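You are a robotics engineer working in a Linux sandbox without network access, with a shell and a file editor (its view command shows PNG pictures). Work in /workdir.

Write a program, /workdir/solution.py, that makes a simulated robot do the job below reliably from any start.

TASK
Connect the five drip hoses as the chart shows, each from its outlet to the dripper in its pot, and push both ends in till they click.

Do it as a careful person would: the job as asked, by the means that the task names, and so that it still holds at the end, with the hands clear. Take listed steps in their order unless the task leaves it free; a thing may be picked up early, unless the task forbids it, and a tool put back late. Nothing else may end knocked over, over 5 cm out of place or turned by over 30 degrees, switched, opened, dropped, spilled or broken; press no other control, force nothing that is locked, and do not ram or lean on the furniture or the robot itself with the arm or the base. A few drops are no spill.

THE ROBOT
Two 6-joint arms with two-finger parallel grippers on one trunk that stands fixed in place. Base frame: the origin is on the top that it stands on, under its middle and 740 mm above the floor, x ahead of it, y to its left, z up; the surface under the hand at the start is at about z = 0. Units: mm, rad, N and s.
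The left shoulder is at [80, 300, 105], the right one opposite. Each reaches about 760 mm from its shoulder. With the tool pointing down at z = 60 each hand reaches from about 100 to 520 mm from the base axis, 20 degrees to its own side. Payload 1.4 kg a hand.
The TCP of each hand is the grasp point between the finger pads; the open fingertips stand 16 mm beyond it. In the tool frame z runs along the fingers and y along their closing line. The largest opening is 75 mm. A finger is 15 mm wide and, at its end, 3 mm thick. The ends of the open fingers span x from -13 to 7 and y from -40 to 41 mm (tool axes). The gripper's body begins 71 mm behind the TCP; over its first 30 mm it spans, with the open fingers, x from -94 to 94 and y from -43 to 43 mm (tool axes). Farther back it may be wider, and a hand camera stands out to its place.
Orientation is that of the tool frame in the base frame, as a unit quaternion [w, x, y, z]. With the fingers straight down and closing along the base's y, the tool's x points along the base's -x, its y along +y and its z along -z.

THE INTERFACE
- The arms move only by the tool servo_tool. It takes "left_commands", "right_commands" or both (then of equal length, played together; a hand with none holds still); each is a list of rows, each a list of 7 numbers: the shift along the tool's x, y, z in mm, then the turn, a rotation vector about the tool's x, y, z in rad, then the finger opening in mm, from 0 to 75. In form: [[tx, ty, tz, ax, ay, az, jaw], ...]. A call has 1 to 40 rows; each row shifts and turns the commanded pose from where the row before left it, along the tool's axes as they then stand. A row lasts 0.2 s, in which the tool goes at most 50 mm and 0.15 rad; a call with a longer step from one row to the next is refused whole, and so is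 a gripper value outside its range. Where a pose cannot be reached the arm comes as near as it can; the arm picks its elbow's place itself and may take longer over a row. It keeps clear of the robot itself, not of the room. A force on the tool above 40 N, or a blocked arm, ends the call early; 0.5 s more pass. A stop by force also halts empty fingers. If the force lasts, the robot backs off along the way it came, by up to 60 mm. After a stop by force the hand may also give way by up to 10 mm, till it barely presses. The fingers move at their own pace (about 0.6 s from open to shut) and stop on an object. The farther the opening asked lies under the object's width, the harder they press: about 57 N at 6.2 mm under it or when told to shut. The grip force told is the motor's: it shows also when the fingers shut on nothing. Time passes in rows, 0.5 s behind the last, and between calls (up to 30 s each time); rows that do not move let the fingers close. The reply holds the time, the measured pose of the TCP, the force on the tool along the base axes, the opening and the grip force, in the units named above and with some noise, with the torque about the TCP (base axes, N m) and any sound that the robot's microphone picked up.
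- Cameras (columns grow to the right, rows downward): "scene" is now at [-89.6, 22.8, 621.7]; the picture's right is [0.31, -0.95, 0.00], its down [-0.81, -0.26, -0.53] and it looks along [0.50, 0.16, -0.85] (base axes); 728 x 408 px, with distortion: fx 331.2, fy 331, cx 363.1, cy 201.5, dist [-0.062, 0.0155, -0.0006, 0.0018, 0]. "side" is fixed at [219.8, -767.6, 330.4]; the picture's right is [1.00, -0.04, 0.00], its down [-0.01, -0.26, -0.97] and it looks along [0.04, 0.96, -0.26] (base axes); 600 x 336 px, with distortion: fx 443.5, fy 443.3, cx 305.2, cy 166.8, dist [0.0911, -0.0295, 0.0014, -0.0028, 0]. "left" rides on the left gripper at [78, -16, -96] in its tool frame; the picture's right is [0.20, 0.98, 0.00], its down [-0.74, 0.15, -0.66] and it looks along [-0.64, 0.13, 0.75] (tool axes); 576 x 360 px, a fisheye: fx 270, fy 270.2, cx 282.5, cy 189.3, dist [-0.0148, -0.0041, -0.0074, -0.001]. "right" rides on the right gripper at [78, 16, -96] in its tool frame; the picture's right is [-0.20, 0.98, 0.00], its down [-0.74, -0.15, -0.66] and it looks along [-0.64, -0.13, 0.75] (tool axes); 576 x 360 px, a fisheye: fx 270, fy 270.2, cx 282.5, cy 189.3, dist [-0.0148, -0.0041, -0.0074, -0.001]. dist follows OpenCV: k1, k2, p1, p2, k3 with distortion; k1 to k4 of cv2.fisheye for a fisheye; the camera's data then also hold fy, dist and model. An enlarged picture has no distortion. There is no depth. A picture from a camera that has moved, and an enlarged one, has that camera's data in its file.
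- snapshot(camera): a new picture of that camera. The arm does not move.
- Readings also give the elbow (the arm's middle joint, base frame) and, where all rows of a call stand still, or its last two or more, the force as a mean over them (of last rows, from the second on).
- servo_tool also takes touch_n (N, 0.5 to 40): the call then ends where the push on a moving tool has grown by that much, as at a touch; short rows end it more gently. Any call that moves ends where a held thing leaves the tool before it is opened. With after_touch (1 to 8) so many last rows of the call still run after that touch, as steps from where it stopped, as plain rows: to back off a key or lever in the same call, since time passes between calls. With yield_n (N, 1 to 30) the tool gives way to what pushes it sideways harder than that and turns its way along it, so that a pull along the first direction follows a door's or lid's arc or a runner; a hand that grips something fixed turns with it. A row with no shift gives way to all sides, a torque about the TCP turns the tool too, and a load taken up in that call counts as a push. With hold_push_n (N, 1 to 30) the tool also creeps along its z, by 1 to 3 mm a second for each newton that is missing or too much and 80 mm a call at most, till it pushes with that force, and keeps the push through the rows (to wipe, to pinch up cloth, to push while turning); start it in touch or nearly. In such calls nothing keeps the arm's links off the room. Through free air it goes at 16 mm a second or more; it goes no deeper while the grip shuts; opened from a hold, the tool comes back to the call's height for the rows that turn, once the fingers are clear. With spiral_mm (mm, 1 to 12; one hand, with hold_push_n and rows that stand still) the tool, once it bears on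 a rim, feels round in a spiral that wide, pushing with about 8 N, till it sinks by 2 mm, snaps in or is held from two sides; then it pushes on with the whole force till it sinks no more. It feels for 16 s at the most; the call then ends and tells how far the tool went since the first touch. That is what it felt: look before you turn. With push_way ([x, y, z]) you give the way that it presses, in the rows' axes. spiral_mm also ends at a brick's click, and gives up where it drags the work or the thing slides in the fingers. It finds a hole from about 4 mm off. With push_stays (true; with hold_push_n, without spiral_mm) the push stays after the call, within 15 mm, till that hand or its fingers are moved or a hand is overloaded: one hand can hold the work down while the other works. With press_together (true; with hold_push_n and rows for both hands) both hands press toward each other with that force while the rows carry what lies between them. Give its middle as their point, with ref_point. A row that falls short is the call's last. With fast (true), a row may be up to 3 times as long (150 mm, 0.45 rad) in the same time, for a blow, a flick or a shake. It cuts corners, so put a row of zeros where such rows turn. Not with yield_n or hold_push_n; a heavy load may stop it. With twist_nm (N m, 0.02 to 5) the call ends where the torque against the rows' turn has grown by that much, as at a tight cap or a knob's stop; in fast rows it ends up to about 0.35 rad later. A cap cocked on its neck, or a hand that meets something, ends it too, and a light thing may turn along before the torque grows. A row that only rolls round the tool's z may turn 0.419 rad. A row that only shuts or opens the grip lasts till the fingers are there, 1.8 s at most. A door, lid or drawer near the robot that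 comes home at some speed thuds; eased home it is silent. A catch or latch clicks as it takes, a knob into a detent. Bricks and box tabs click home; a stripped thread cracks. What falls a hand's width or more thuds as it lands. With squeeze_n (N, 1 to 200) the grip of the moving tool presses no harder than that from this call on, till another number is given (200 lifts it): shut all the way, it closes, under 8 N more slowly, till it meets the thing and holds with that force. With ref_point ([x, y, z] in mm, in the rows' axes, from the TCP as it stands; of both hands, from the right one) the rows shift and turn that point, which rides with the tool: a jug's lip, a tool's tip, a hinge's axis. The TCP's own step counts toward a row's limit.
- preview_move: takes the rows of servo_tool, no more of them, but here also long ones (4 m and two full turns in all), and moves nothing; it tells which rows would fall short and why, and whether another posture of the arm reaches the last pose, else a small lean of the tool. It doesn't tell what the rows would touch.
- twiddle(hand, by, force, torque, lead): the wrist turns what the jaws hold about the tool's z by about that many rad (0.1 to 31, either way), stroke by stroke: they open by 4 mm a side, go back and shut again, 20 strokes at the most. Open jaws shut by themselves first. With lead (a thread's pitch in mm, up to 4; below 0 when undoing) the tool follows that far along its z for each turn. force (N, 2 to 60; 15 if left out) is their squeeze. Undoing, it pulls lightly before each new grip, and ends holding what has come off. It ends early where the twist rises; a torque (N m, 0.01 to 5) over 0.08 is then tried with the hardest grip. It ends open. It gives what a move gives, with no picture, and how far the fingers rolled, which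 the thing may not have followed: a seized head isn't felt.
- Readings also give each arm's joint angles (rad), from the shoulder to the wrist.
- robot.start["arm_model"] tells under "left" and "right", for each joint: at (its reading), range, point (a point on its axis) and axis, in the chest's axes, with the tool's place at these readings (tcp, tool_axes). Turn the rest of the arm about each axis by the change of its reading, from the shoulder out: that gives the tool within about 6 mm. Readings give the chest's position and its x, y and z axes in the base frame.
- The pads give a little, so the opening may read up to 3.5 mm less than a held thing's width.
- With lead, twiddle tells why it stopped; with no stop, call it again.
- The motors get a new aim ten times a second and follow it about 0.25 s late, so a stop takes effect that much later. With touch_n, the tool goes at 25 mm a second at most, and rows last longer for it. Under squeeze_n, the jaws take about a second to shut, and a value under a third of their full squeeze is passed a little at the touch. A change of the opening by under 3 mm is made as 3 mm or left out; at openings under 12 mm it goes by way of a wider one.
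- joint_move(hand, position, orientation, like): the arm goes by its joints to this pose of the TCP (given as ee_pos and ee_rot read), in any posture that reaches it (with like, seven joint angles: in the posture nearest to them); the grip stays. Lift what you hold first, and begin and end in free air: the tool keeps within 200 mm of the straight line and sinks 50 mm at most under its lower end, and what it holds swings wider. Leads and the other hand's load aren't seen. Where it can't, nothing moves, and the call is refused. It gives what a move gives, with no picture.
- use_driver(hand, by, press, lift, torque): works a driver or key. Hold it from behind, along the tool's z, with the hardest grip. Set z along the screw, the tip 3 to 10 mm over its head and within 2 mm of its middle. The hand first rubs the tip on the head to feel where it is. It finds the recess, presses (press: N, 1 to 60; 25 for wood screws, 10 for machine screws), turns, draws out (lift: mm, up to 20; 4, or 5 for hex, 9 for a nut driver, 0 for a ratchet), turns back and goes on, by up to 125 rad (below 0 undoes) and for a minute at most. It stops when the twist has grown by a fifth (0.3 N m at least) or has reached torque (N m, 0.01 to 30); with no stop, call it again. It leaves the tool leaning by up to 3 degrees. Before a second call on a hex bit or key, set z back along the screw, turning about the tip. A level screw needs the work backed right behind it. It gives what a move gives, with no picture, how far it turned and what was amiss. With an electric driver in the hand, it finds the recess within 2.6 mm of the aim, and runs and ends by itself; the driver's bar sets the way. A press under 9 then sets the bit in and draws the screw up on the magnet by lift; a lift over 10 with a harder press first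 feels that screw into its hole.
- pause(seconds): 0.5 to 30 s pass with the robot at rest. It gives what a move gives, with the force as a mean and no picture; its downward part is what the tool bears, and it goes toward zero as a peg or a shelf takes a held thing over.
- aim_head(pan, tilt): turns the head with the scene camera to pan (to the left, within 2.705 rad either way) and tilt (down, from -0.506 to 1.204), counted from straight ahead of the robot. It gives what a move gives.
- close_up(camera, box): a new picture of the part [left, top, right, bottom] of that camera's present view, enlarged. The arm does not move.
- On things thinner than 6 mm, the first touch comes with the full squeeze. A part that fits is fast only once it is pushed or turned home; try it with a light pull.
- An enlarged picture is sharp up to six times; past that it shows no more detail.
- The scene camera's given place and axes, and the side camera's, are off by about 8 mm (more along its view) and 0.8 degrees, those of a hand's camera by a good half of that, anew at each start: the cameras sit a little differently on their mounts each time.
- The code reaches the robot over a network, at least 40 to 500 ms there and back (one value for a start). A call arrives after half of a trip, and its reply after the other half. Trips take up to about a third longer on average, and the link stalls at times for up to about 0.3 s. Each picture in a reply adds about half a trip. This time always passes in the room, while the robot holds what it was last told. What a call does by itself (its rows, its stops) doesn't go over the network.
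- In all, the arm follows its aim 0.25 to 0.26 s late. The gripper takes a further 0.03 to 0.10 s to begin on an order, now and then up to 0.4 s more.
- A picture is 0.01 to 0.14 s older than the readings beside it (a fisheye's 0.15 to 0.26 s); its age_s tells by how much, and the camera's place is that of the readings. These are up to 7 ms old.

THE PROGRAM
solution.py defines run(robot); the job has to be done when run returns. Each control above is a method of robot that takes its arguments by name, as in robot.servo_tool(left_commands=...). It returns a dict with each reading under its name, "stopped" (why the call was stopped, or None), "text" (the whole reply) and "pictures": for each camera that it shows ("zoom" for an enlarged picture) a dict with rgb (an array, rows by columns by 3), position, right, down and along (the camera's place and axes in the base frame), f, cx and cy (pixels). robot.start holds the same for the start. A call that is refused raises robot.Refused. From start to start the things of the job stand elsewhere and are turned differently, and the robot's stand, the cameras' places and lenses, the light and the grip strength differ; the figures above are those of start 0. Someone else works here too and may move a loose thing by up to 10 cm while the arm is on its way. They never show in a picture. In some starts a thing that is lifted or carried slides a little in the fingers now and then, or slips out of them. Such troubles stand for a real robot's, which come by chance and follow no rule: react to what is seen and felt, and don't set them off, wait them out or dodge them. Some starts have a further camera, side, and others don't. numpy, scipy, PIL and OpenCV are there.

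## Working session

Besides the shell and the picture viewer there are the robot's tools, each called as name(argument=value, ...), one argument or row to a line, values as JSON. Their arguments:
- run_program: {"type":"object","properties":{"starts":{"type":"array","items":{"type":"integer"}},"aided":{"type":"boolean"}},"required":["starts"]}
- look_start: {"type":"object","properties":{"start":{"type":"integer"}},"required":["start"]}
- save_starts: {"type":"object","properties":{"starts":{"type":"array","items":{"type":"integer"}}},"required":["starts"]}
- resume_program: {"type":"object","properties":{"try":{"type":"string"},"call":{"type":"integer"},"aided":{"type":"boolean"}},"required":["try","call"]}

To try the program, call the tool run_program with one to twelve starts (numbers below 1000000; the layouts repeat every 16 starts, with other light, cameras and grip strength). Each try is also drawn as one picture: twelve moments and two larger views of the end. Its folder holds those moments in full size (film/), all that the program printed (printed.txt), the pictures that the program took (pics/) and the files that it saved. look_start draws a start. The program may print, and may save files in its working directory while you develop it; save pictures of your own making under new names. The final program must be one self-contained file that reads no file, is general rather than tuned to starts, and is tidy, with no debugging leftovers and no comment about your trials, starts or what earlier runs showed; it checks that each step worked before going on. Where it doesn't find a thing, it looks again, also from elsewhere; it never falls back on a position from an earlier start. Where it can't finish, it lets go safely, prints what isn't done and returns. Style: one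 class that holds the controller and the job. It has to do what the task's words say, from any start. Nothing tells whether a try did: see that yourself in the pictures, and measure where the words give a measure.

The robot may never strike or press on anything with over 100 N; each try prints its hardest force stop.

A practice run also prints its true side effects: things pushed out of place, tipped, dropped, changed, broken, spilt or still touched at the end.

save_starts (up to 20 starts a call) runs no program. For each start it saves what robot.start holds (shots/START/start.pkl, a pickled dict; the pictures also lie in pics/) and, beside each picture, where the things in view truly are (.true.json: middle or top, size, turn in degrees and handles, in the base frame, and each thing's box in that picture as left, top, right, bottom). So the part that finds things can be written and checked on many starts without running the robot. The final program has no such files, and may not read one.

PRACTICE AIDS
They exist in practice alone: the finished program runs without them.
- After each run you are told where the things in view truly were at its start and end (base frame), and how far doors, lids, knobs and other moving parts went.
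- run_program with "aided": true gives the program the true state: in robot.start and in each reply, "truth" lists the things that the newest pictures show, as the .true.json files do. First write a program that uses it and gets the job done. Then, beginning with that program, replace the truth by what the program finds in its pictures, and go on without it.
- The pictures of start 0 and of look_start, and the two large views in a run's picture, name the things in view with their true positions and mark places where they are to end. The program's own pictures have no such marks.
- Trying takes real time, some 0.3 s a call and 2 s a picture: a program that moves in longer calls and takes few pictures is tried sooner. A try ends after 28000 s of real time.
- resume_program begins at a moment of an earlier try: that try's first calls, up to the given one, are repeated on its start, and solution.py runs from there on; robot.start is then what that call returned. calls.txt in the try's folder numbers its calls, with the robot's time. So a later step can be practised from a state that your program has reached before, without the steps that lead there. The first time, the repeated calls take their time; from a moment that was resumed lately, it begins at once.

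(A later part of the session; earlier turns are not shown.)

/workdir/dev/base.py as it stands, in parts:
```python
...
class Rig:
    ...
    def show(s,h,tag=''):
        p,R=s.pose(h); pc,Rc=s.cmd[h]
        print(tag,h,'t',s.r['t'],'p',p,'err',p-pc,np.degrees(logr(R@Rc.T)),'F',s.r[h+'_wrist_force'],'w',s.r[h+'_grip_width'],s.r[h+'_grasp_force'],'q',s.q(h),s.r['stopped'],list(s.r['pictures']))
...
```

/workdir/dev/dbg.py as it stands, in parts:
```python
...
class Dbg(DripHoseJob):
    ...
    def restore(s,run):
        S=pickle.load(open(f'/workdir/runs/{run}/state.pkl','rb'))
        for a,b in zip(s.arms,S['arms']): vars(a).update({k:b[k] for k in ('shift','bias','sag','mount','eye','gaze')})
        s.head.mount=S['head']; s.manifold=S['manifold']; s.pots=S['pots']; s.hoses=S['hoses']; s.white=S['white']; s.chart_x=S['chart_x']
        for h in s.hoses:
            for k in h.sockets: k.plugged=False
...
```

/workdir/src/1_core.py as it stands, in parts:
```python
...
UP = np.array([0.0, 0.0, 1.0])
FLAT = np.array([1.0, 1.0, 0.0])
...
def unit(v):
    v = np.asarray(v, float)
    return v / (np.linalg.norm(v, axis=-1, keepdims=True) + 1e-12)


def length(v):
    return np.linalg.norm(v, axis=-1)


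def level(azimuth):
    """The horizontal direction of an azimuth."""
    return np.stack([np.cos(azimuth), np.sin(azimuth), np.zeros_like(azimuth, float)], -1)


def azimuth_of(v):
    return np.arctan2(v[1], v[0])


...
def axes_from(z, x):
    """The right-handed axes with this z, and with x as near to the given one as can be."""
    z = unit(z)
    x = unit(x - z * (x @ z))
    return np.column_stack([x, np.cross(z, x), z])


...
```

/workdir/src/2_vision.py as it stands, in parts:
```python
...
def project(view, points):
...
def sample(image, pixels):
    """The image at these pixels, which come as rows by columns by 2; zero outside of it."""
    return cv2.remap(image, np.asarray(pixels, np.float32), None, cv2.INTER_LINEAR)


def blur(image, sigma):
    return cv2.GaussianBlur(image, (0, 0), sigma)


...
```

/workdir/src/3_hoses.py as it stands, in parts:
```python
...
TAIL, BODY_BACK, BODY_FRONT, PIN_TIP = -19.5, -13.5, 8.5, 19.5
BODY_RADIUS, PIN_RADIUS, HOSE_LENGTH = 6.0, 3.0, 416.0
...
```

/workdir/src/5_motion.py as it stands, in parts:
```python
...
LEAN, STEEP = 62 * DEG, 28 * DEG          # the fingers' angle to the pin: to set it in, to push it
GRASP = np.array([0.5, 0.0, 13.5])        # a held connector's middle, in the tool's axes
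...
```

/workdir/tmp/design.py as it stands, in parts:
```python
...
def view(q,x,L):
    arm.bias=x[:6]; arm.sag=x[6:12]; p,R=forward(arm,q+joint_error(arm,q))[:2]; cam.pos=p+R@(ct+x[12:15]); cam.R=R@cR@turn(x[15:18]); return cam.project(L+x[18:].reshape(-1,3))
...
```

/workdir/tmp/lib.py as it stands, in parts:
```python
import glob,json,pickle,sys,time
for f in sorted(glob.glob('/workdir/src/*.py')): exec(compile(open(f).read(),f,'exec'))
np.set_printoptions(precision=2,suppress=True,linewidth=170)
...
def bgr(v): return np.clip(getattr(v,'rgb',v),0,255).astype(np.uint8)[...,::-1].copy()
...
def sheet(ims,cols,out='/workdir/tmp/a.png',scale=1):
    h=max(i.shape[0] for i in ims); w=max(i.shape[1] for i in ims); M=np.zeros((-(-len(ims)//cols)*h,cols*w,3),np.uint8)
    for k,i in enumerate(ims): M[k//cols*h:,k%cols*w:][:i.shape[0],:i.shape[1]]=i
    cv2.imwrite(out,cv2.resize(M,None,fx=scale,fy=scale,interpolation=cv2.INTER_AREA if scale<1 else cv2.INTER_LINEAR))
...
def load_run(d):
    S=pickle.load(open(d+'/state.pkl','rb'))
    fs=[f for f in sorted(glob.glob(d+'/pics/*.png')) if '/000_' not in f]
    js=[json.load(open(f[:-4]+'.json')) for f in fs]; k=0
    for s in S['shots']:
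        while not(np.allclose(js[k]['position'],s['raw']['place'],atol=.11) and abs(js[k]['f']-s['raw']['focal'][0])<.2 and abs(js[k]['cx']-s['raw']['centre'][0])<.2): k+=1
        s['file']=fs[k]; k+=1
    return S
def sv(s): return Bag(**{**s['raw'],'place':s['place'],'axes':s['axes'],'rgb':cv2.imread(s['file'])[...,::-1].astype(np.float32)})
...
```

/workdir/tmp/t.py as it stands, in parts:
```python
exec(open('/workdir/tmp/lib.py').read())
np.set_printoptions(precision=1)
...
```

```bash
cd /workdir && cut -c1-260 runs/024_start53/log.txt; cat > tmp/show.py <<'EOF'
exec(open('/workdir/tmp/lib.py').read())
# usage: show.py run cols width tag1,tag2 [slice]
r=sorted(glob.glob('/workdir/runs/'+sys.argv[1]+'*'))[-1]; S=load_run(r); tags=sys.argv[4].split(','); W=int(sys.argv[3]); ims=[]
L=[s for s in S['shots'] if any(s['tag'].startswith(t) for t in tags)]
if len(sys.argv)>5: L=eval('L['+sys.argv[5]+']')
for s in L:
    im=cv2.imread(s['file']); k=W/im.shape[1]; im=cv2.resize(im,None,fx=k,fy=k,interpolation=cv2.INTER_AREA)
    if s['cam']!='scene': im=im[::-1,::-1].copy()
    cv2.putText(im,'%d %s'%(s['n'],s['tag']),(3,14),0,.45,(0,255,255),1); ims.append(im)
sheet(ims,int(sys.argv[2]))
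EOF
python3 tmp/show.py 024 4 380 hand,sock
```

```text
[54 81] adjust 7.4s head [ 2.9 -3.5  5.8] [-1.   0.1 -0.5] manifold [437.8 -46.    0. ]
[54 81] left [5.  1.5 4.5] [-0.4  0.2  0.6 -2.  -2.9 -0.6] [ 0.   2.1  1.3  2.3 -6.   0. ] [ 0.1 -0.4 10.3] [ 0.4 -0.3  0. ]
[54 81] right [-4.2 -0.5  2.6] [-0.3  1.  -0.4 -1.5  1.5 -0.3] [ 0.  -0.2  0.4  5.   3.1  0. ] [-0.4 -4.7  0.1] [0.5 0.3 0. ]
[61 90] [('green', array([299. , 142.7]), 99), ('black', array([359.4, 268.7]), 86), ('white', array([153., 184.]), 98), ('brown', array([327.3, 250. ]), 82), ('grey', array([232. ,  77.4]), 95), ('green', array([ 371. , -304.7]), -80), ('black', array([ 336.3
[61 90] outlet 1 left [(-80, 8), (-70, 20), (-60, 19), (-50, 15), (-40, 12), (-30, 10), (-20, 9), (-10, 10), (0, 12), (10, 14), (20, 18), (30, 14), (40, 11)]
[61 90] outlet 1 right [(-20, 9), (-10, 10), (0, 12), (10, 14), (20, 18), (30, 14), (40, 11), (50, 10), (60, 9), (70, 10)]
[61 90] the blue pot left [(-50, 30), (-40, 30), (-30, 30), (-20, 30)]
[61 90] the blue pot right [(-10, 30), (0, 30), (10, 30), (20, 30), (30, 30), (40, 30), (50, 30), (60, 28), (70, 12)]
[61 90] outlet 2 left [(-80, 6), (-70, 6), (-60, 6), (-50, 8), (-40, 10), (-30, 13), (-20, 12), (-10, 9), (0, 7), (10, 6), (20, 7), (30, 8)]
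[61 90] outlet 2 right [(-30, 13), (-20, 12), (-10, 9), (0, 7), (10, 6), (20, 7), (30, 8), (40, 11), (50, 15), (60, 17), (70, 15), (80, 9)]
[61 90] the red pot left [(-80, 30), (-70, 30), (-60, 30), (-50, 30), (-40, 30), (-30, 30), (-20, 30), (-10, 30), (0, 30), (10, 30), (20, 30), (30, 30), (40, 30), (50, 30)]
[61 90] the red pot right []
[61 90] outlet 3 left [(-80, 11), (-70, 10), (-60, 6), (-50, 5), (-40, 5), (-30, 5), (-20, 5), (-10, 5), (0, 5), (10, 8), (20, 5)]
[61 90] outlet 3 right [(-40, 5), (-30, 5), (-20, 5), (-10, 5), (0, 5), (10, 8), (20, 5), (30, 5), (40, 5), (50, 5), (60, 5), (70, 5), (80, 4)]
[61 90] the purple pot left []
[61 90] the purple pot right [(-60, 30), (-50, 30), (-40, 30), (-30, 30), (-20, 30), (-10, 30), (0, 30), (10, 30), (20, 30), (30, 30), (40, 30), (50, 30), (60, 30), (70, 30)]
[61 90] outlet 4 left [(-80, 5), (-70, 20), (-60, 21), (-50, 21), (-40, 21), (-30, 21), (-20, 21), (-10, 21), (0, 21)]
[61 90] outlet 4 right [(-40, 21), (-30, 21), (-20, 21), (-10, 21), (0, 21), (10, 21), (20, 21), (30, 21), (40, 22), (50, 21), (60, 21), (70, 21), (80, 5)]
[61 90] the yellow pot left [(-50, 13), (-40, 30), (-30, 30), (-20, 30), (-10, 30), (0, 30), (10, 30), (20, 30), (30, 30)]
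[61 90] the yellow pot right []
[61 90] outlet 5 left []
[61 90] outlet 5 right [(-50, 5), (-40, 5), (-30, 5), (-20, 7), (-10, 10), (0, 9), (10, 6), (20, 5), (30, 5), (40, 5), (50, 5)]
[61 90] the orange pot left []
[61 90] the orange pot right [(-50, 26), (-40, 30), (-30, 30), (-20, 30), (-10, 30), (0, 30), (10, 30), (20, 30), (30, 30), (40, 21)]
[63 101] seen 65 [ 0.3 -0.6  0. ] -0.9 1.10
[65 103] seen 30 [ 0.  -0.7  0. ] 0.4 1.11
[69 108] down off [-0.5 -1.7 -2.5] pin [  9.8 -56.4   1.2] lag [-6.2 19.   1.5 -4.8  8.7 -9.4] w 30.1 F [-3.3, 0.9, 2.4]
[70 110] shut off [ 0.1 -1.7 -2.6] pin [  9.9 -56.4   1.3] lag [-6.6 18.   1.6 -2.8  6.6 -8.1] w 11.2 F [-1.4, -0.6, 2.4]
[75 117] ring [-2.6 -5.8  0. ] 1.0
[75 117] gap off [ 2.5  4.7 44.9] pin [  0.1   0.2 -57.3] lag [ -4.   13.1 -17.5  -1.8 -10.4 -10.8] w 10.9 F [-2.1, -1.8, -0.1]
[78 119] gap off [ 0.2  0.  14.5] pin [ -0.3  -0.  -57.3] lag [ -2.2   6.5  14.  -16.9  -5.7  -7.9] w 10.9 F [-0.5, 1.1, 1.0]
[81 121] gap off [-0.8  0.3  5.2] pin [ -0.2   0.1 -57.3] lag [-0.1  8.1  8.  -9.8  1.2 -7. ] w 10.9 F [2.1, 2.0, 2.0]
[87 127] ring [ 1.  -1.8  0. ] 1.0
[87 127] gap off [-1.3  1.7 43.3] pin [ -0.1  -0.2 -57.3] lag [ -5.6   6.9 -10.7  -9.6  -9.   -6. ] w 10.9 F [-2.6, -1.3, -0.8]
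[90 129] gap off [-0.2  0.1 13.5] pin [ -0.3  -0.2 -57.3] lag [ -3.1   5.   12.7 -15.9  -4.6  -1. ] w 10.9 F [-0.4, 0.5, 1.3]
[93 130] gap off [-1.1 -0.4  6.3] pin [ -0.1  -0.2 -57.3] lag [ -2.8  10.4  10.3 -17.9  -6.   -0.5] w 10.9 F [-0.7, -0.4, 0.9]Traceback (most recent call last):
  File "/workdir/tmp/show.py", line 1, in <module>
    exec(open('/workdir/tmp/lib.py').read())
    ~~~~^^^^^^^^^^^^^^^^^^^^^^^^^^^^^^^^^^^^
  File "<string>", line 2, in <module>
  File "/workdir/src/6_job.py", line 3
    def scan(self):
IndentationError: unexpected indent
```

View /workdir/tmp/a.png

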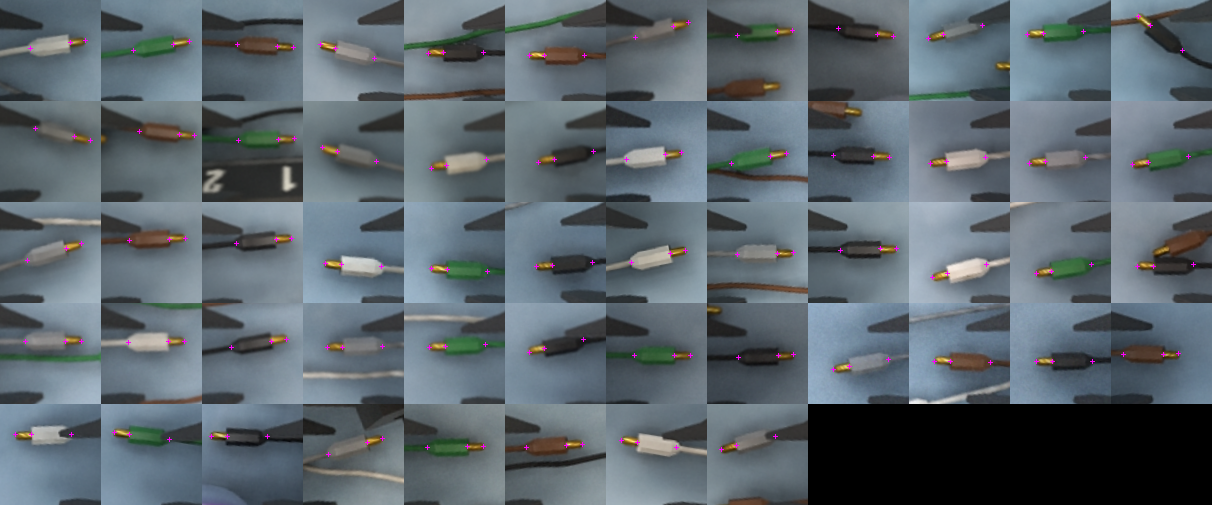

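```bash
cd /workdir && python3 - <<'EOF'
p='tmp/lib.py'; s=open(p).read()
s=s.replace("for f in sorted(glob.glob('/workdir/src/*.py')): exec(compile(open(f).read(),f,'exec'))","exec(compile(''.join(open(f).read() for f in sorted(glob.glob('/workdir/src/*.py'))),'SRC','exec'))")
open(p,'w').write(s)
EOF
python3 tmp/show.py 024 4 380 hand,sock
```

```text
(no output)
```

View /workdir/tmp/a.png

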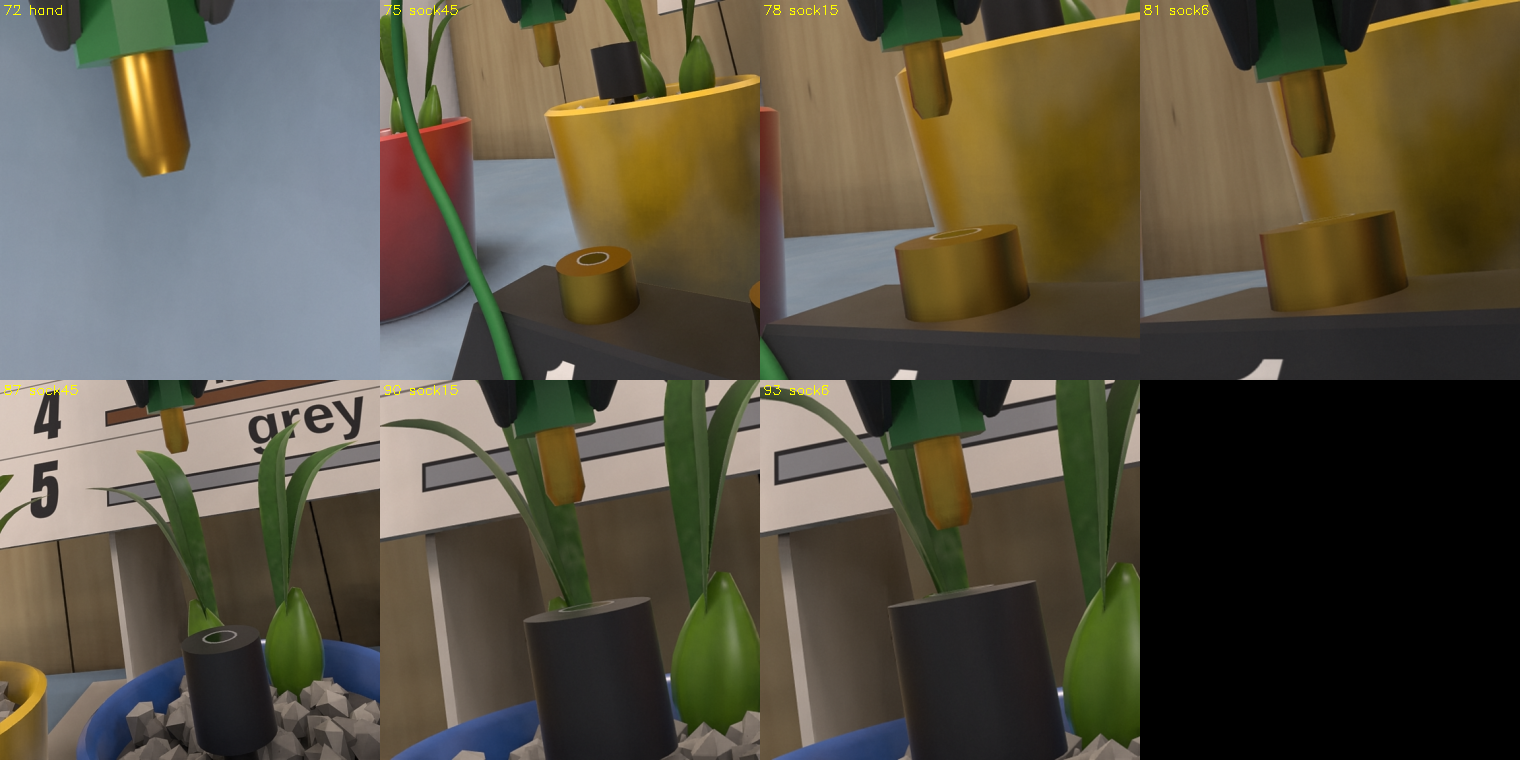

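```bash
cd /workdir && cat > src/4_outlines.py <<'EOF'
def strokes(first, last):
    """A line as short strokes, each a pair of points."""
    points = np.linspace(first, last, int(length(np.subtract(last, first)) / 0.6) + 2)
    return np.stack([points[:-1], points[1:]], 1)


def socket_outline(eye, top, radius, height):
    """The strokes of an upright cylinder's edges as they show from `eye`."""
    toward = azimuth_of(eye - top)
    grazing = np.arccos(radius / length((eye - top) * FLAT))
    near = radius * level(toward + np.linspace(-grazing, grazing, 25))
    far = radius * level(toward + np.linspace(grazing, 2 * np.pi - grazing, 25))
    arcs = [np.stack([arc[:-1], arc[1:]], 1) for arc in (near, far, near - height * UP)]
    sides = [strokes(point - 0.5 * UP, point - (height - 0.5) * UP) for point in near[[0, -1]]]
    return top + np.concatenate(arcs + sides)


def pin_outline(eye, tip, pin):
    """The strokes of a connector's pin and of its body's front as they show from `eye`."""
    across = unit(np.cross(pin, eye - tip))
    toward = np.cross(across, pin)
    long, wide = PIN_TIP - BODY_FRONT, PIN_RADIUS
    lines = [((long - 0.5, wide, 0), (2.2, wide, 0)), ((1.8, wide - 0.1, 0), (0.2, wide - 0.9, 0)),
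             ((0, 0, 0), (0, wide - 1.2, 0)), ((long, 0, 3), (long, 5.8, 3)),
             ((long + 0.3, 6.25, 0), (long + 3, 6.25, 0))]
    half = np.concatenate([strokes(*line) for line in lines])
    return tip + np.concatenate([half, half * (1, -1, 1)]) @ np.array([-pin, across, toward])


def fit_outline(view, outline, spread):
    """The numbers, of about this spread, that lay `outline` on the picture's edges, and a score to 1.

    `outline` turns the numbers into strokes.
    """
    spread = np.array(spread, float)
    x, reach = np.zeros(len(spread)), 2.3 * spread
    for sigma, step in ((4.0, 4.0), (2.2, 1.8), (1.2, 0.7), (1.0, 0.25)):
        drawn = project(view, outline(x))
        middles, normals = drawn.mean(1), unit(drawn[:, 1] - drawn[:, 0]) @ [[0, 1], [-1, 0]]
        effects = np.array([((project(view, outline(x + nudge)).mean(1) - middles) * normals).sum(1)
                            for nudge in np.diag(spread) / 10]) * 10 / spread[:, None]
        steps = step / np.percentile(abs(effects), 85, axis=1)
        ranges = [np.arange(-n, n + 1) * size for n, size in zip(np.round(reach / steps), steps)]
        changes = np.array(list(itertools.product(*ranges)))
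        moves = changes @ effects
        offsets = np.arange(-abs(moves).max() - sigma, abs(moves).max() + sigma + 1, 0.5)
        profiles = sample(blur(view.rgb, sigma), middles[:, None] + offsets[:, None] * normals[:, None])
        rise = length(np.gradient(profiles, axis=1)) * 4 * sigma / (profiles.mean((1, 2))[:, None] + 30)
        edges = np.float32(rise / (rise + 0.2) * (profiles.min(-1) > 0))
        scores = sample(edges, np.dstack(np.broadcast_arrays((moves - offsets[0]) * 2,
                                                             np.arange(len(edges))))).mean(1)
        best = np.argmax(scores - 0.006 * (((x + changes) / spread) ** 2).sum(1))
        x, reach = x + changes[best], np.minimum(1.6 * steps, 2.3 * spread)
    return x, scores[best]


def sight_axes(eye, point):
    """Rows: across the line of sight and level, square to both, and along it."""
    return axes_from(point - eye, np.cross(point - eye, UP)).T


EOF
cat > tmp/t.py <<'EOF'
exec(open('/workdir/tmp/lib.py').read())
S=load_run('runs/024_start53'); ims=[]
def draw(im,v,st,c=(255,0,255)):
    for a,b in project(v,st): cv2.circle(im,tuple(np.int32(np.round((a+b)/2))),1,c,-1)
pin0=np.array([np.sin(LEAN),0,np.cos(LEAN)]); tip0=GRASP+PIN_TIP*pin0
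for s in S['shots']:
    if not s['tag'].startswith(('hand','sock')): continue
    v=sv(s); p,R=s['tool']; im=bgr(v); tip=p+R@tip0; pin=R@pin0; A=axes_from(tip-v.place,pin).T; t0=time.time()
    x,sc=fit_outline(v,lambda x:pin_outline(v.place,tip+x[:3]@A,unit(pin+x[3]*A[1])),(2.5,1,2,.04)); draw(im,v,pin_outline(v.place,tip+x[:3]@A,unit(pin+x[3]*A[1])))
    print(s['tag'],'pin',x,'%.2f'%sc,end=' ')
    if s['tag']!='hand':
        k=S['hoses'][0].sockets[s['n']>82]; top=k.place+((-2.6,-5.8,0) if s['n']<82 else (1,-1.8,0)); A=sight_axes(v.place,top); H=21 if k.pot else 10
        for Rr in (9.5,):
            f=lambda x:socket_outline(v.place,top+x[:3]@A,Rr,H+x[3]); x,sc=fit_outline(v,f,(1.5,2,5,1)); draw(im,v,f(x),(0,255,255)); print('sock',top+x[:3]@A,x[3].round(1),'%.2f'%sc,'d %.1f'%length(top+x[:3]@A-v.place),end=' ')
    print('%.1fs'%(time.time()-t0)); ims.append(im[::-1,::-1])
sheet(ims,4,scale=.68)
EOF
python3 tmp/t.py
```

```text
Traceback (most recent call last):
  File "/workdir/tmp/t.py", line 9, in <module>
    x,sc=fit_outline(v,lambda x:pin_outline(v.place,tip+x[:3]@A,unit(pin+x[3]*A[1])),(2.5,1,2,.04)); draw(im,v,pin_outline(v.place,tip+x[:3]@A,unit(pin+x[3]*A[1])))
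         ~~~~~~~~~~~^^^^^^^^^^^^^^^^^^^^^^^^^^^^^^^^^^^^^^^^^^^^^^^^^^^^^^^^^^^^^^^^^^^^^^^^^^^^^^^
  File "SRC", line 516, in fit_outline
  File "SRC", line 203, in sample
cv2.error: OpenCV(4.12.0) /io/opencv/modules/imgproc/src/imgwarp.cpp:1713: error: (-215:Assertion failed) dst.cols < SHRT_MAX && dst.rows < SHRT_MAX && src.cols < SHRT_MAX && src.rows < SHRT_MAX in function 'remap'
```

View /workdir/tmp/a.png

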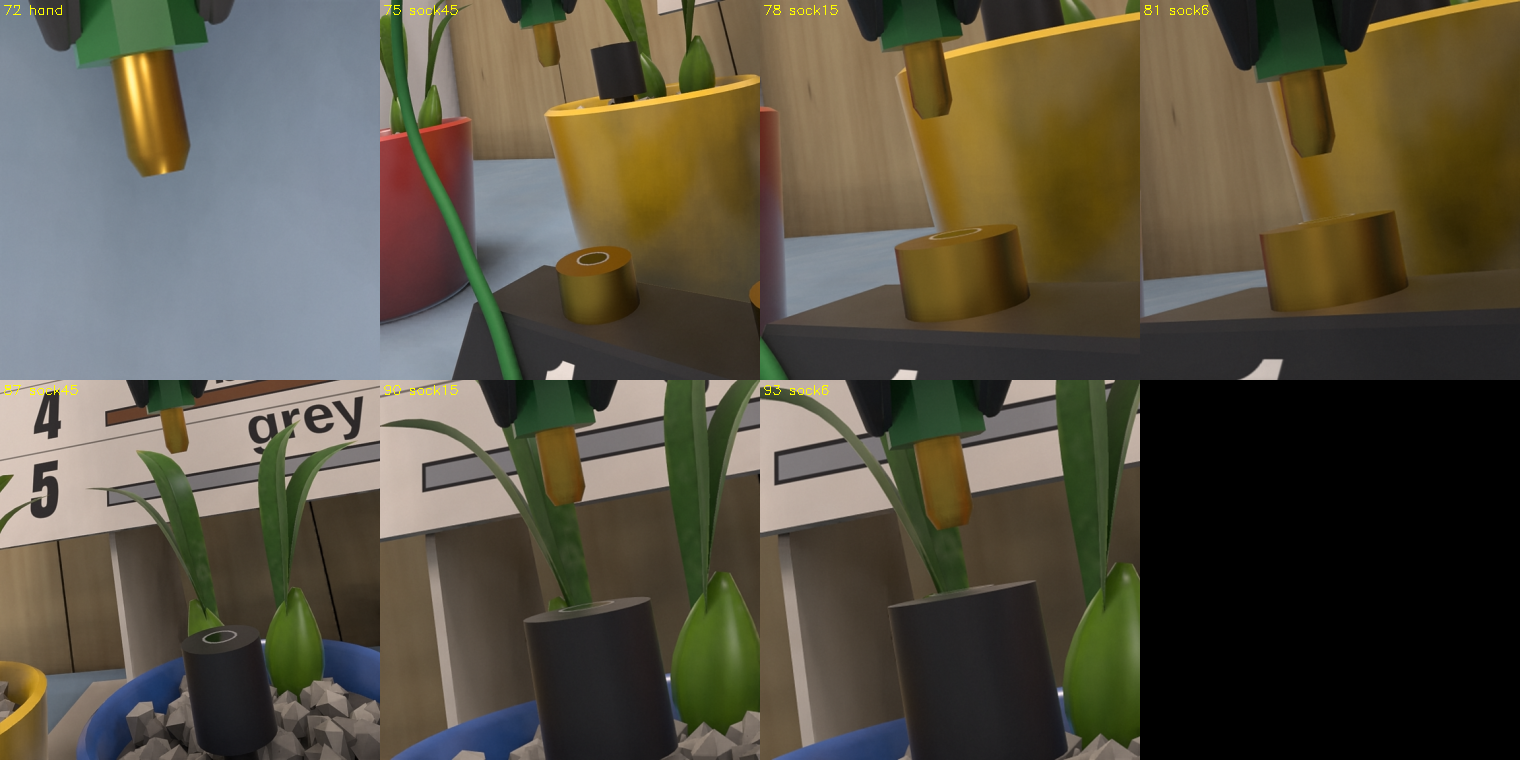

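```bash
cd /workdir && ls && wc -l src/*.py dev/*.py && cat src/1_core.py
```

```text
__pycache__
dev
pics
runs
shots
solution.py
src
start0
tmp
  141 src/1_core.py
  238 src/2_vision.py
   87 src/3_hoses.py
   61 src/4_outlines.py
  392 src/5_motion.py
   47 src/6_job.py
  162 dev/base.py
   41 dev/dbg.py
   30 dev/e1.py
   14 dev/e2.py
   22 dev/e3.py
   15 dev/e4.py
   17 dev/e5.py
   23 dev/e6.py
   33 dev/t1.py
   16 dev/x1.py
   23 dev/x2.py
 1362 total
"""Connects five drip hoses, each from its outlet on the manifold to the dripper in its pot.

The chart is read with the head camera, and the arms and cameras are calibrated on the manifold's
digits and the chart's icons.  Each hose end is then picked up with a leaning hand, set upright
into its socket under the hand camera, gripped again from above and pushed till it clicks.
Lengths are in mm and angles in rad; places are in the base frame unless a name says otherwise.
"""
import itertools
from types import SimpleNamespace as Bag

import cv2
import numpy as np
from scipy.optimize import least_squares
from scipy.spatial.transform import Rotation

UP = np.array([0.0, 0.0, 1.0])
FLAT = np.array([1.0, 1.0, 0.0])
DEG = np.pi / 180

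# The arms.
JOINTS = [0, 1, 3, 4, 5, 6]                              # the readings that belong to real joints
SHOULDER, UPPER_ARM, FOREARM, WRIST = (20.0, 41.0), 264.0, (245.0, 60.0), 74.0
WRIST_IN_TOOL = np.array([-44.0, 0.0, -166.3])
STIFFNESS = np.array([80.0, 80.0, 80.0, 10.0, 10.0, 10.0]) * 1000       # N mm per rad
FINGER_TIP = np.array([6.0, 1.5, 15.0])                  # the end as the camera sees it, when shut
FRICTION = np.array([5.0, 9.0, 9.0, 10.0, 8.0, 7.0]) / 1000             # a joint's lag in rad


def unit(v):
    v = np.asarray(v, float)
    return v / (np.linalg.norm(v, axis=-1, keepdims=True) + 1e-12)


def length(v):
    return np.linalg.norm(v, axis=-1)


def level(azimuth):
    """The horizontal direction of an azimuth."""
    return np.stack([np.cos(azimuth), np.sin(azimuth), np.zeros_like(azimuth, float)], -1)


def azimuth_of(v):
    return np.arctan2(v[1], v[0])


def turn(vector):
    return cv2.Rodrigues(np.asarray(vector, float))[0]


def turn_vector(matrix):
    return Rotation.from_matrix(matrix).as_rotvec()


def axes_from(z, x):
    """The right-handed axes with this z, and with x as near to the given one as can be."""
    z = unit(z)
    x = unit(x - z * (x @ z))
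    return np.column_stack([x, np.cross(z, x), z])


def holding(pin, front, angle):
    """The tool's axes when a pin points along `pin`, at `angle` to the fingers.

    The hand and its camera lie toward `front`, which is square to the pin.
    """
    return axes_from(np.cos(angle) * pin - np.sin(angle) * front,
                     np.sin(angle) * pin + np.cos(angle) * front)


def picking(azimuth, angle):
    """The tool's axes over a lying connector whose pin points to `azimuth`."""
    return holding(level(azimuth), UP, angle)


def plugging(heading, angle):
    """The tool's axes at an upright connector that the hand comes to along `heading`."""
    return holding(-UP, -level(heading), angle)


def forward(arm, q):
    """The tool's place and axes, and a point on and the direction of each joint's axis."""
    steps = [(0, 0, 0), (SHOULDER[0], 0, SHOULDER[1]), (0, 0, UPPER_ARM),
             (FOREARM[0], 0, FOREARM[1]), (0, 0, -WRIST), (0, 0, 0)]
    own = np.array([(0, 0, -arm.side), (0, 1, 0), (0, 1, 0), (0, 1, 0),
                    (arm.side, 0, 0), (0, 0, arm.side)], float)
    angles = q - np.array([0, 0, 1, 1, 1, 0]) * np.pi / 2
    place, axes, points, directions = arm.base, np.eye(3), [], []
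    for step, axis, angle in zip(steps, own, angles):
        place = place + axes @ step
        points.append(place)
        directions.append(axes @ axis)
        axes = axes @ turn(axis * angle)
    axes = axes * [-1, 1, -1]
    return place - axes @ WRIST_IN_TOOL, axes, np.array(points), np.array(directions)


def inverse(arm, place, axes):
    """The joint angles for a pose of the tool; not finite where it is out of reach."""
    wrist = place + axes @ WRIST_IN_TOOL - arm.base
    swing = azimuth_of(wrist)
    m = turn(-swing * UP) @ (axes * [-1, 1, -1])
    pitch, yaw = np.arctan2(m[0, 2], m[2, 2]), -np.arcsin(np.clip(m[1, 2], -1, 1))
    out = np.hypot(*wrist[:2]) - SHOULDER[0] + WRIST * np.sin(pitch)
    up = wrist[2] - SHOULDER[1] + WRIST * np.cos(pitch)
    forearm = np.hypot(*FOREARM)
    cosine = (out ** 2 + up ** 2 - UPPER_ARM ** 2 - forearm ** 2) / (2 * UPPER_ARM * forearm)
    if abs(cosine) > 1:
        return np.full(6, np.nan)
    bend = np.arccos(cosine)
    lift = np.arctan2(out, up) - np.arctan2(forearm * np.sin(bend), UPPER_ARM + forearm * cosine)
    elbow = bend - np.arctan2(*FOREARM) + np.pi / 2
    return np.array([-arm.side * swing, lift, elbow, pitch - lift - elbow + np.pi,
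                     arm.side * yaw + np.pi / 2, arm.side * np.arctan2(m[1, 0], m[1, 1])])


def joint_room(arm, q):
    """How far the joint nearest to its limit is from it; -1 for a pose out of reach."""
    if not np.isfinite(q).all():
        return -1.0
    return min((q - arm.limits[:, 0]).min(), (arm.limits[:, 1] - q).min())


def joint_load(arm, q, force, at):
    """The joints' torques for a force at a point that is given in the tool's axes."""
    place, axes, points, directions = forward(arm, q)
    return np.cross(directions, place + axes @ at - points) @ force


def joint_error(arm, q):
    """By how much the joints truly stand off their readings: a bias, and a sag under the hand."""
    moment = joint_load(arm, q, -UP, np.array([-30.0, 0.0, -100.0])) / 100
    return arm.bias + arm.sag * moment


def truly(arm, q):
    """What `forward` gives, for where the arm truly is at these readings."""
    place, axes, points, directions = forward(arm, q + joint_error(arm, q))
    return place + arm.shift, axes, points + arm.shift, directions
```

```bash
cd /workdir && cat src/2_vision.py
```

```text
# The things of the job.
POT_HUES = {"red": 356, "orange": 22, "yellow": 45, "blue": 215, "purple": 275}
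CHART_BARS = {"green": (0.22, 0.56, 0.32), "black": (0.22, 0.22, 0.24), "white": (1.0, 1.0, 1.0),
              "brown": (0.55, 0.37, 0.28), "grey": (0.68, 0.69, 0.74)}         # as parts of white
PITCH = 50.0
DIGIT_PITCH, DIGIT_Z, DIGIT_AHEAD = 49.5, 18.0, 20.0     # on the slope before the outlets
OUTLET_Z, DRIPPER_Z, RIM_Z, PLANT_Z = 44.0, 95.0, 78.0, 150.0
POT_RADIUS, SOCKET_RADIUS, RING_RADIUS = 46.0, 9.5, 3.9


def view_of(picture):
    """A picture with its camera's data, as the functions below take it."""
    u, _, vt = np.linalg.svd(np.column_stack([picture[k] for k in ("right", "down", "along")]))
    return Bag(rgb=np.asarray(picture["rgb"], np.float32), axes=u @ vt,
               place=np.array(picture["position"], float),
               focal=np.array([picture["f"], picture.get("fy", picture["f"])]),
               centre=np.array([picture["cx"], picture["cy"]]),
               dist=picture.get("dist"), fisheye=picture.get("model") == "fisheye")


def placed(view, place, axes):
    return Bag(**{**vars(view), "place": place, "axes": axes})


def through_lens(view, xy):
    """Where the lens puts what an ideal camera of its kind would show at xy."""
    if view.dist is None:
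        return xy
    x, y, k = xy[..., 0], xy[..., 1], view.dist
    r2 = x * x + y * y
    if view.fisheye:
        r2 = np.minimum(r2, 1.7)
        return xy * (1 + r2 * (k[0] + r2 * (k[1] + r2 * (k[2] + r2 * k[3]))))[..., None]
    gain = 1 + r2 * (k[0] + r2 * (k[1] + r2 * k[4]))
    return np.stack([x * gain + 2 * k[2] * x * y + k[3] * (r2 + 2 * x * x),
                     y * gain + 2 * k[3] * x * y + k[2] * (r2 + 2 * y * y)], -1)


def project(view, points):
    seen = (np.asarray(points, float) - view.place) @ view.axes
    if view.fisheye:
        xy = unit(seen[..., :2]) * np.arctan2(length(seen[..., :2]), seen[..., 2])[..., None]
    else:
        xy = seen[..., :2] / np.maximum(seen[..., 2:], 1.0)
    return through_lens(view, xy) * view.focal + view.centre


def on_level(view, pixels, z):
    """The points at height z that these pixels show."""
    bent = (np.asarray(pixels, float) - view.centre) / view.focal
    xy = bent.copy()
    for _ in range(10):
        xy += bent - through_lens(view, xy)
    off = length(xy)[..., None]
    rays = np.concatenate([unit(xy) * np.sin(off), np.cos(off)] if view.fisheye
                          else [xy, np.ones_like(off)], -1) @ view.axes.T
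    return view.place + rays * ((z - view.place[2]) / rays[..., 2])[..., None]


def sample(image, pixels):
    """The image at these pixels, which come as rows by columns by 2; zero outside of it."""
    return cv2.remap(image, np.asarray(pixels, np.float32), None, cv2.INTER_LINEAR)


def blur(image, sigma):
    return cv2.GaussianBlur(image, (0, 0), sigma)


def disc(diameter):
    return cv2.getStructuringElement(cv2.MORPH_ELLIPSE, (int(diameter) | 1,) * 2)


def grid_round(middle, half, step):
    """Points of the level plane through `middle`: x grows with the row, y with the column."""
    half = np.broadcast_to(half, 2)
    x, y = (np.arange(-h, h + step / 2, step) for h in half)
    return middle + np.stack(np.meshgrid(x, y, [0.0], indexing="ij"), -1)[:, :, 0]


def peak_of(scores):
    return np.unravel_index(np.argmax(scores), scores.shape)


def white_of(rgb):
    soft = blur(rgb, 1.2)
    pale = soft.min(-1)
    return soft[pale >= np.percentile(pale, 98)].mean(0)


def pot_colour_masks(rgb, white):
    """For each pot colour, the pixels that have it."""
    hue, saturation, value = cv2.split(cv2.cvtColor(blur(rgb, 0.7) / white, cv2.COLOR_RGB2HSV))
    off = np.abs((hue[..., None] - list(POT_HUES.values()) + 180) % 360 - 180)
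    vivid = (saturation > 0.4) & (value > 0.3) & (off.min(-1) < 22)
    least = {"blue": 0.55, "yellow": 0.6, "orange": 0.6}
    return {name: vivid & (off.argmin(-1) == i) & (saturation > least.get(name, 0))
            for i, name in enumerate(POT_HUES)}


def blobs(mask, least, widest):
    """Each blob's window in the picture, its mask there, and the mask of a band round it."""
    count, labels, stats, _ = cv2.connectedComponentsWithStats(mask.astype(np.uint8))
    for i, (left, top, width, height, area) in enumerate(stats[1:], 1):
        inside = min(left, top, mask.shape[1] - left - width, mask.shape[0] - top - height) > 4
        if inside and area >= least and max(width, height) <= widest:
            window = np.s_[top - 5:top + height + 5, left - 5:left + width + 5]
            blob = (labels[window] == i).astype(np.uint8)
            yield window, blob > 0, cv2.dilate(blob, disc(9)) > cv2.dilate(blob, disc(5))


def middle_of(window, weights):
    rows, columns = np.mgrid[window]
    return np.array([(weights * columns).sum(), (weights * rows).sum()]) / weights.sum()


def digit_spots(view):
    """The middles of white marks on black, as the manifold's digits are."""
    pale = blur(view.rgb, 0.6).min(-1)
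    ground = cv2.morphologyEx(pale, cv2.MORPH_OPEN, disc(21))
    spots = []
    for window, blob, band in blobs((pale > 1.7 * ground + 15) & (ground < 100), 10, 70):
        bright, dark = np.percentile(pale[window][blob], 80), np.percentile(pale[window][band], 90)
        if bright > 100 and dark < 0.55 * bright:
            near = cv2.dilate(blob.astype(np.uint8), disc(5))
            spots.append(middle_of(window, near * np.maximum(pale[window] - dark, 0)))
    return np.reshape(spots, (-1, 2))


def icon_spots(view):
    """The middle of each pot icon of the chart that is in full view, by its colour."""
    white = white_of(view.rgb)
    pale = (view.rgb / white).min(-1)
    spots = {}
    for name, mask in pot_colour_masks(view.rgb, white).items():
        mask = cv2.morphologyEx(mask.astype(np.uint8), cv2.MORPH_OPEN, disc(5))
        found = [(blob.sum(), *middle_of(window, blob)) for window, blob, band in blobs(mask, 40, 90)
                 if np.percentile(pale[window][band], 15) > 0.65 and blob.mean() > 0.2]
        if found:
            spots[name] = np.array(max(found)[1:])
    return spots


def read_chart(view):
    """The hose and the pot colour of each line of the chart from the top down, or None."""
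    icons = icon_spots(view)
    if len(icons) < len(POT_HUES):
        return None
    pots = sorted(icons, key=lambda name: icons[name][1])
    pitches = np.gradient([icons[name][1] for name in pots])
    misfit = []
    for name, pitch in zip(pots, pitches):
        window = np.stack(np.meshgrid(np.linspace(-1.4, -0.9, 9), np.linspace(0, 0.45, 24)), -1)
        strip = sample(view.rgb, icons[name] + pitch * window).mean(1)
        paper = np.percentile(strip, 85, axis=0)
        bar = min((np.median(strip[i:i + 9], 0) for i in range(16)), key=np.sum) / paper
        misfit.append(length(bar - np.array(list(CHART_BARS.values()))))
    order = min(itertools.permutations(range(len(pots))),
                key=lambda order: np.array(misfit)[range(len(pots)), order].sum())
    if max(row[i] for row, i in zip(misfit, order)) > 0.35:
        return None
    return [(list(CHART_BARS)[i], pot) for i, pot in zip(order, pots)]


def digit_row(view):
    """The places of the manifold's five digits from left to right, or None."""
    spots = on_level(view, digit_spots(view), DIGIT_Z)
    rows = []
    for first, last in itertools.permutations(spots, 2):
        if first[1] > last[1] and abs(length(last - first) - 4 * PITCH) < 14:
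            gaps = length(np.linspace(first, last, 5)[:, None] - spots)
            if gaps.min(1).max() < 5:
                rows.append((gaps.min(1).sum(), spots[gaps.argmin(1)]))
    return min(rows, key=lambda row: row[0])[1] if rows else None


def match_digits(expected, spots, gate):
    """Pairs of digit number and pixel: within `gate`, or without one by the whole row's pattern."""
    if not len(spots):
        return []
    offsets = spots[None] - expected[:, None]
    if gate is None:
        gate = 0.35 * length(np.diff(expected, axis=0)).min()
        shift = min(offsets[2], key=lambda shift: length(offsets - shift).min(1).max())
        offsets = offsets - shift
        if length(offsets).min(1).max() > gate:
            return []
    return [(i, spots[gaps.argmin()]) for i, gaps in enumerate(length(offsets)) if gaps.min() <= gate]


def finger_tips(view, expected, behind):
    """The pixels of the two dark fingertips, which point from `behind` to about `expected`."""
    grey = blur(view.rgb.max(-1), 1.0)
    dark = (grey < 0.62 * np.percentile(grey, 70)).astype(np.uint8)
    _, labels = cv2.connectedComponents(cv2.morphologyEx(dark, cv2.MORPH_OPEN, disc(5)))
    tips = []
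    for tip, root in zip(expected, behind):
        pixels = np.argwhere(labels)[:, ::-1]
        if not len(pixels):
            return None
        column, row = pixels[length(pixels - root).argmin()]
        pixels = np.argwhere(labels == labels[row, column])[:, ::-1]
        pixels = pixels[length(pixels - tip) < 1.5 * length(tip - root)]
        ahead = pixels @ unit(tip - root)
        tips.append(pixels[ahead > ahead.max() - 3].mean(0))
    return np.array(tips)


def find_pot(views, white, name, middle, half):
    """The middle of that pot's rim and how much of the rim is seen, in a region of the table."""
    step = 2.0
    grid = grid_round(middle * FLAT + RIM_Z * UP, half, step)
    masks = [sample(pot_colour_masks(view.rgb, white)[name].astype(np.float32), project(view, grid))
             for view in views]
    radius = length(grid_round(np.zeros(3), POT_RADIUS + 8, step))
    rim, soil = np.abs(radius - POT_RADIUS + 2.5) < 2, radius < POT_RADIUS - 20
    scores = cv2.filter2D(np.max(masks, 0), -1, rim / rim.sum() - soil / soil.sum())
    return grid[peak_of(scores)], scores.max()


def find_ring(view, guess, half):
    """The best place near `guess`, at its height, for a socket's white ring, and its score to 1."""
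    step = 0.4
    grid = grid_round(guess, half + 8, step)
    pale = blur(sample(np.log(view.rgb.min(-1) + 20), project(view, grid)), 0.8)
    size = pale.shape[::-1]

    def at(offset):
        return cv2.warpAffine(pale, np.float32([[1, 0, -offset[1] / step], [0, 1, -offset[0] / step]]),
                              size, borderMode=cv2.BORDER_REPLICATE)

    scores = 0
    for out in level(np.arange(16) * np.pi / 8):
        ridge = at(out * RING_RADIUS) - np.maximum(at(out * 1.6), at(out * 6.6))
        scores = scores + np.clip(ridge / 0.25, -1, 1) / 16
    scores[length(grid - guess) > half] = -1
    return grid[peak_of(scores)], scores.max()
```

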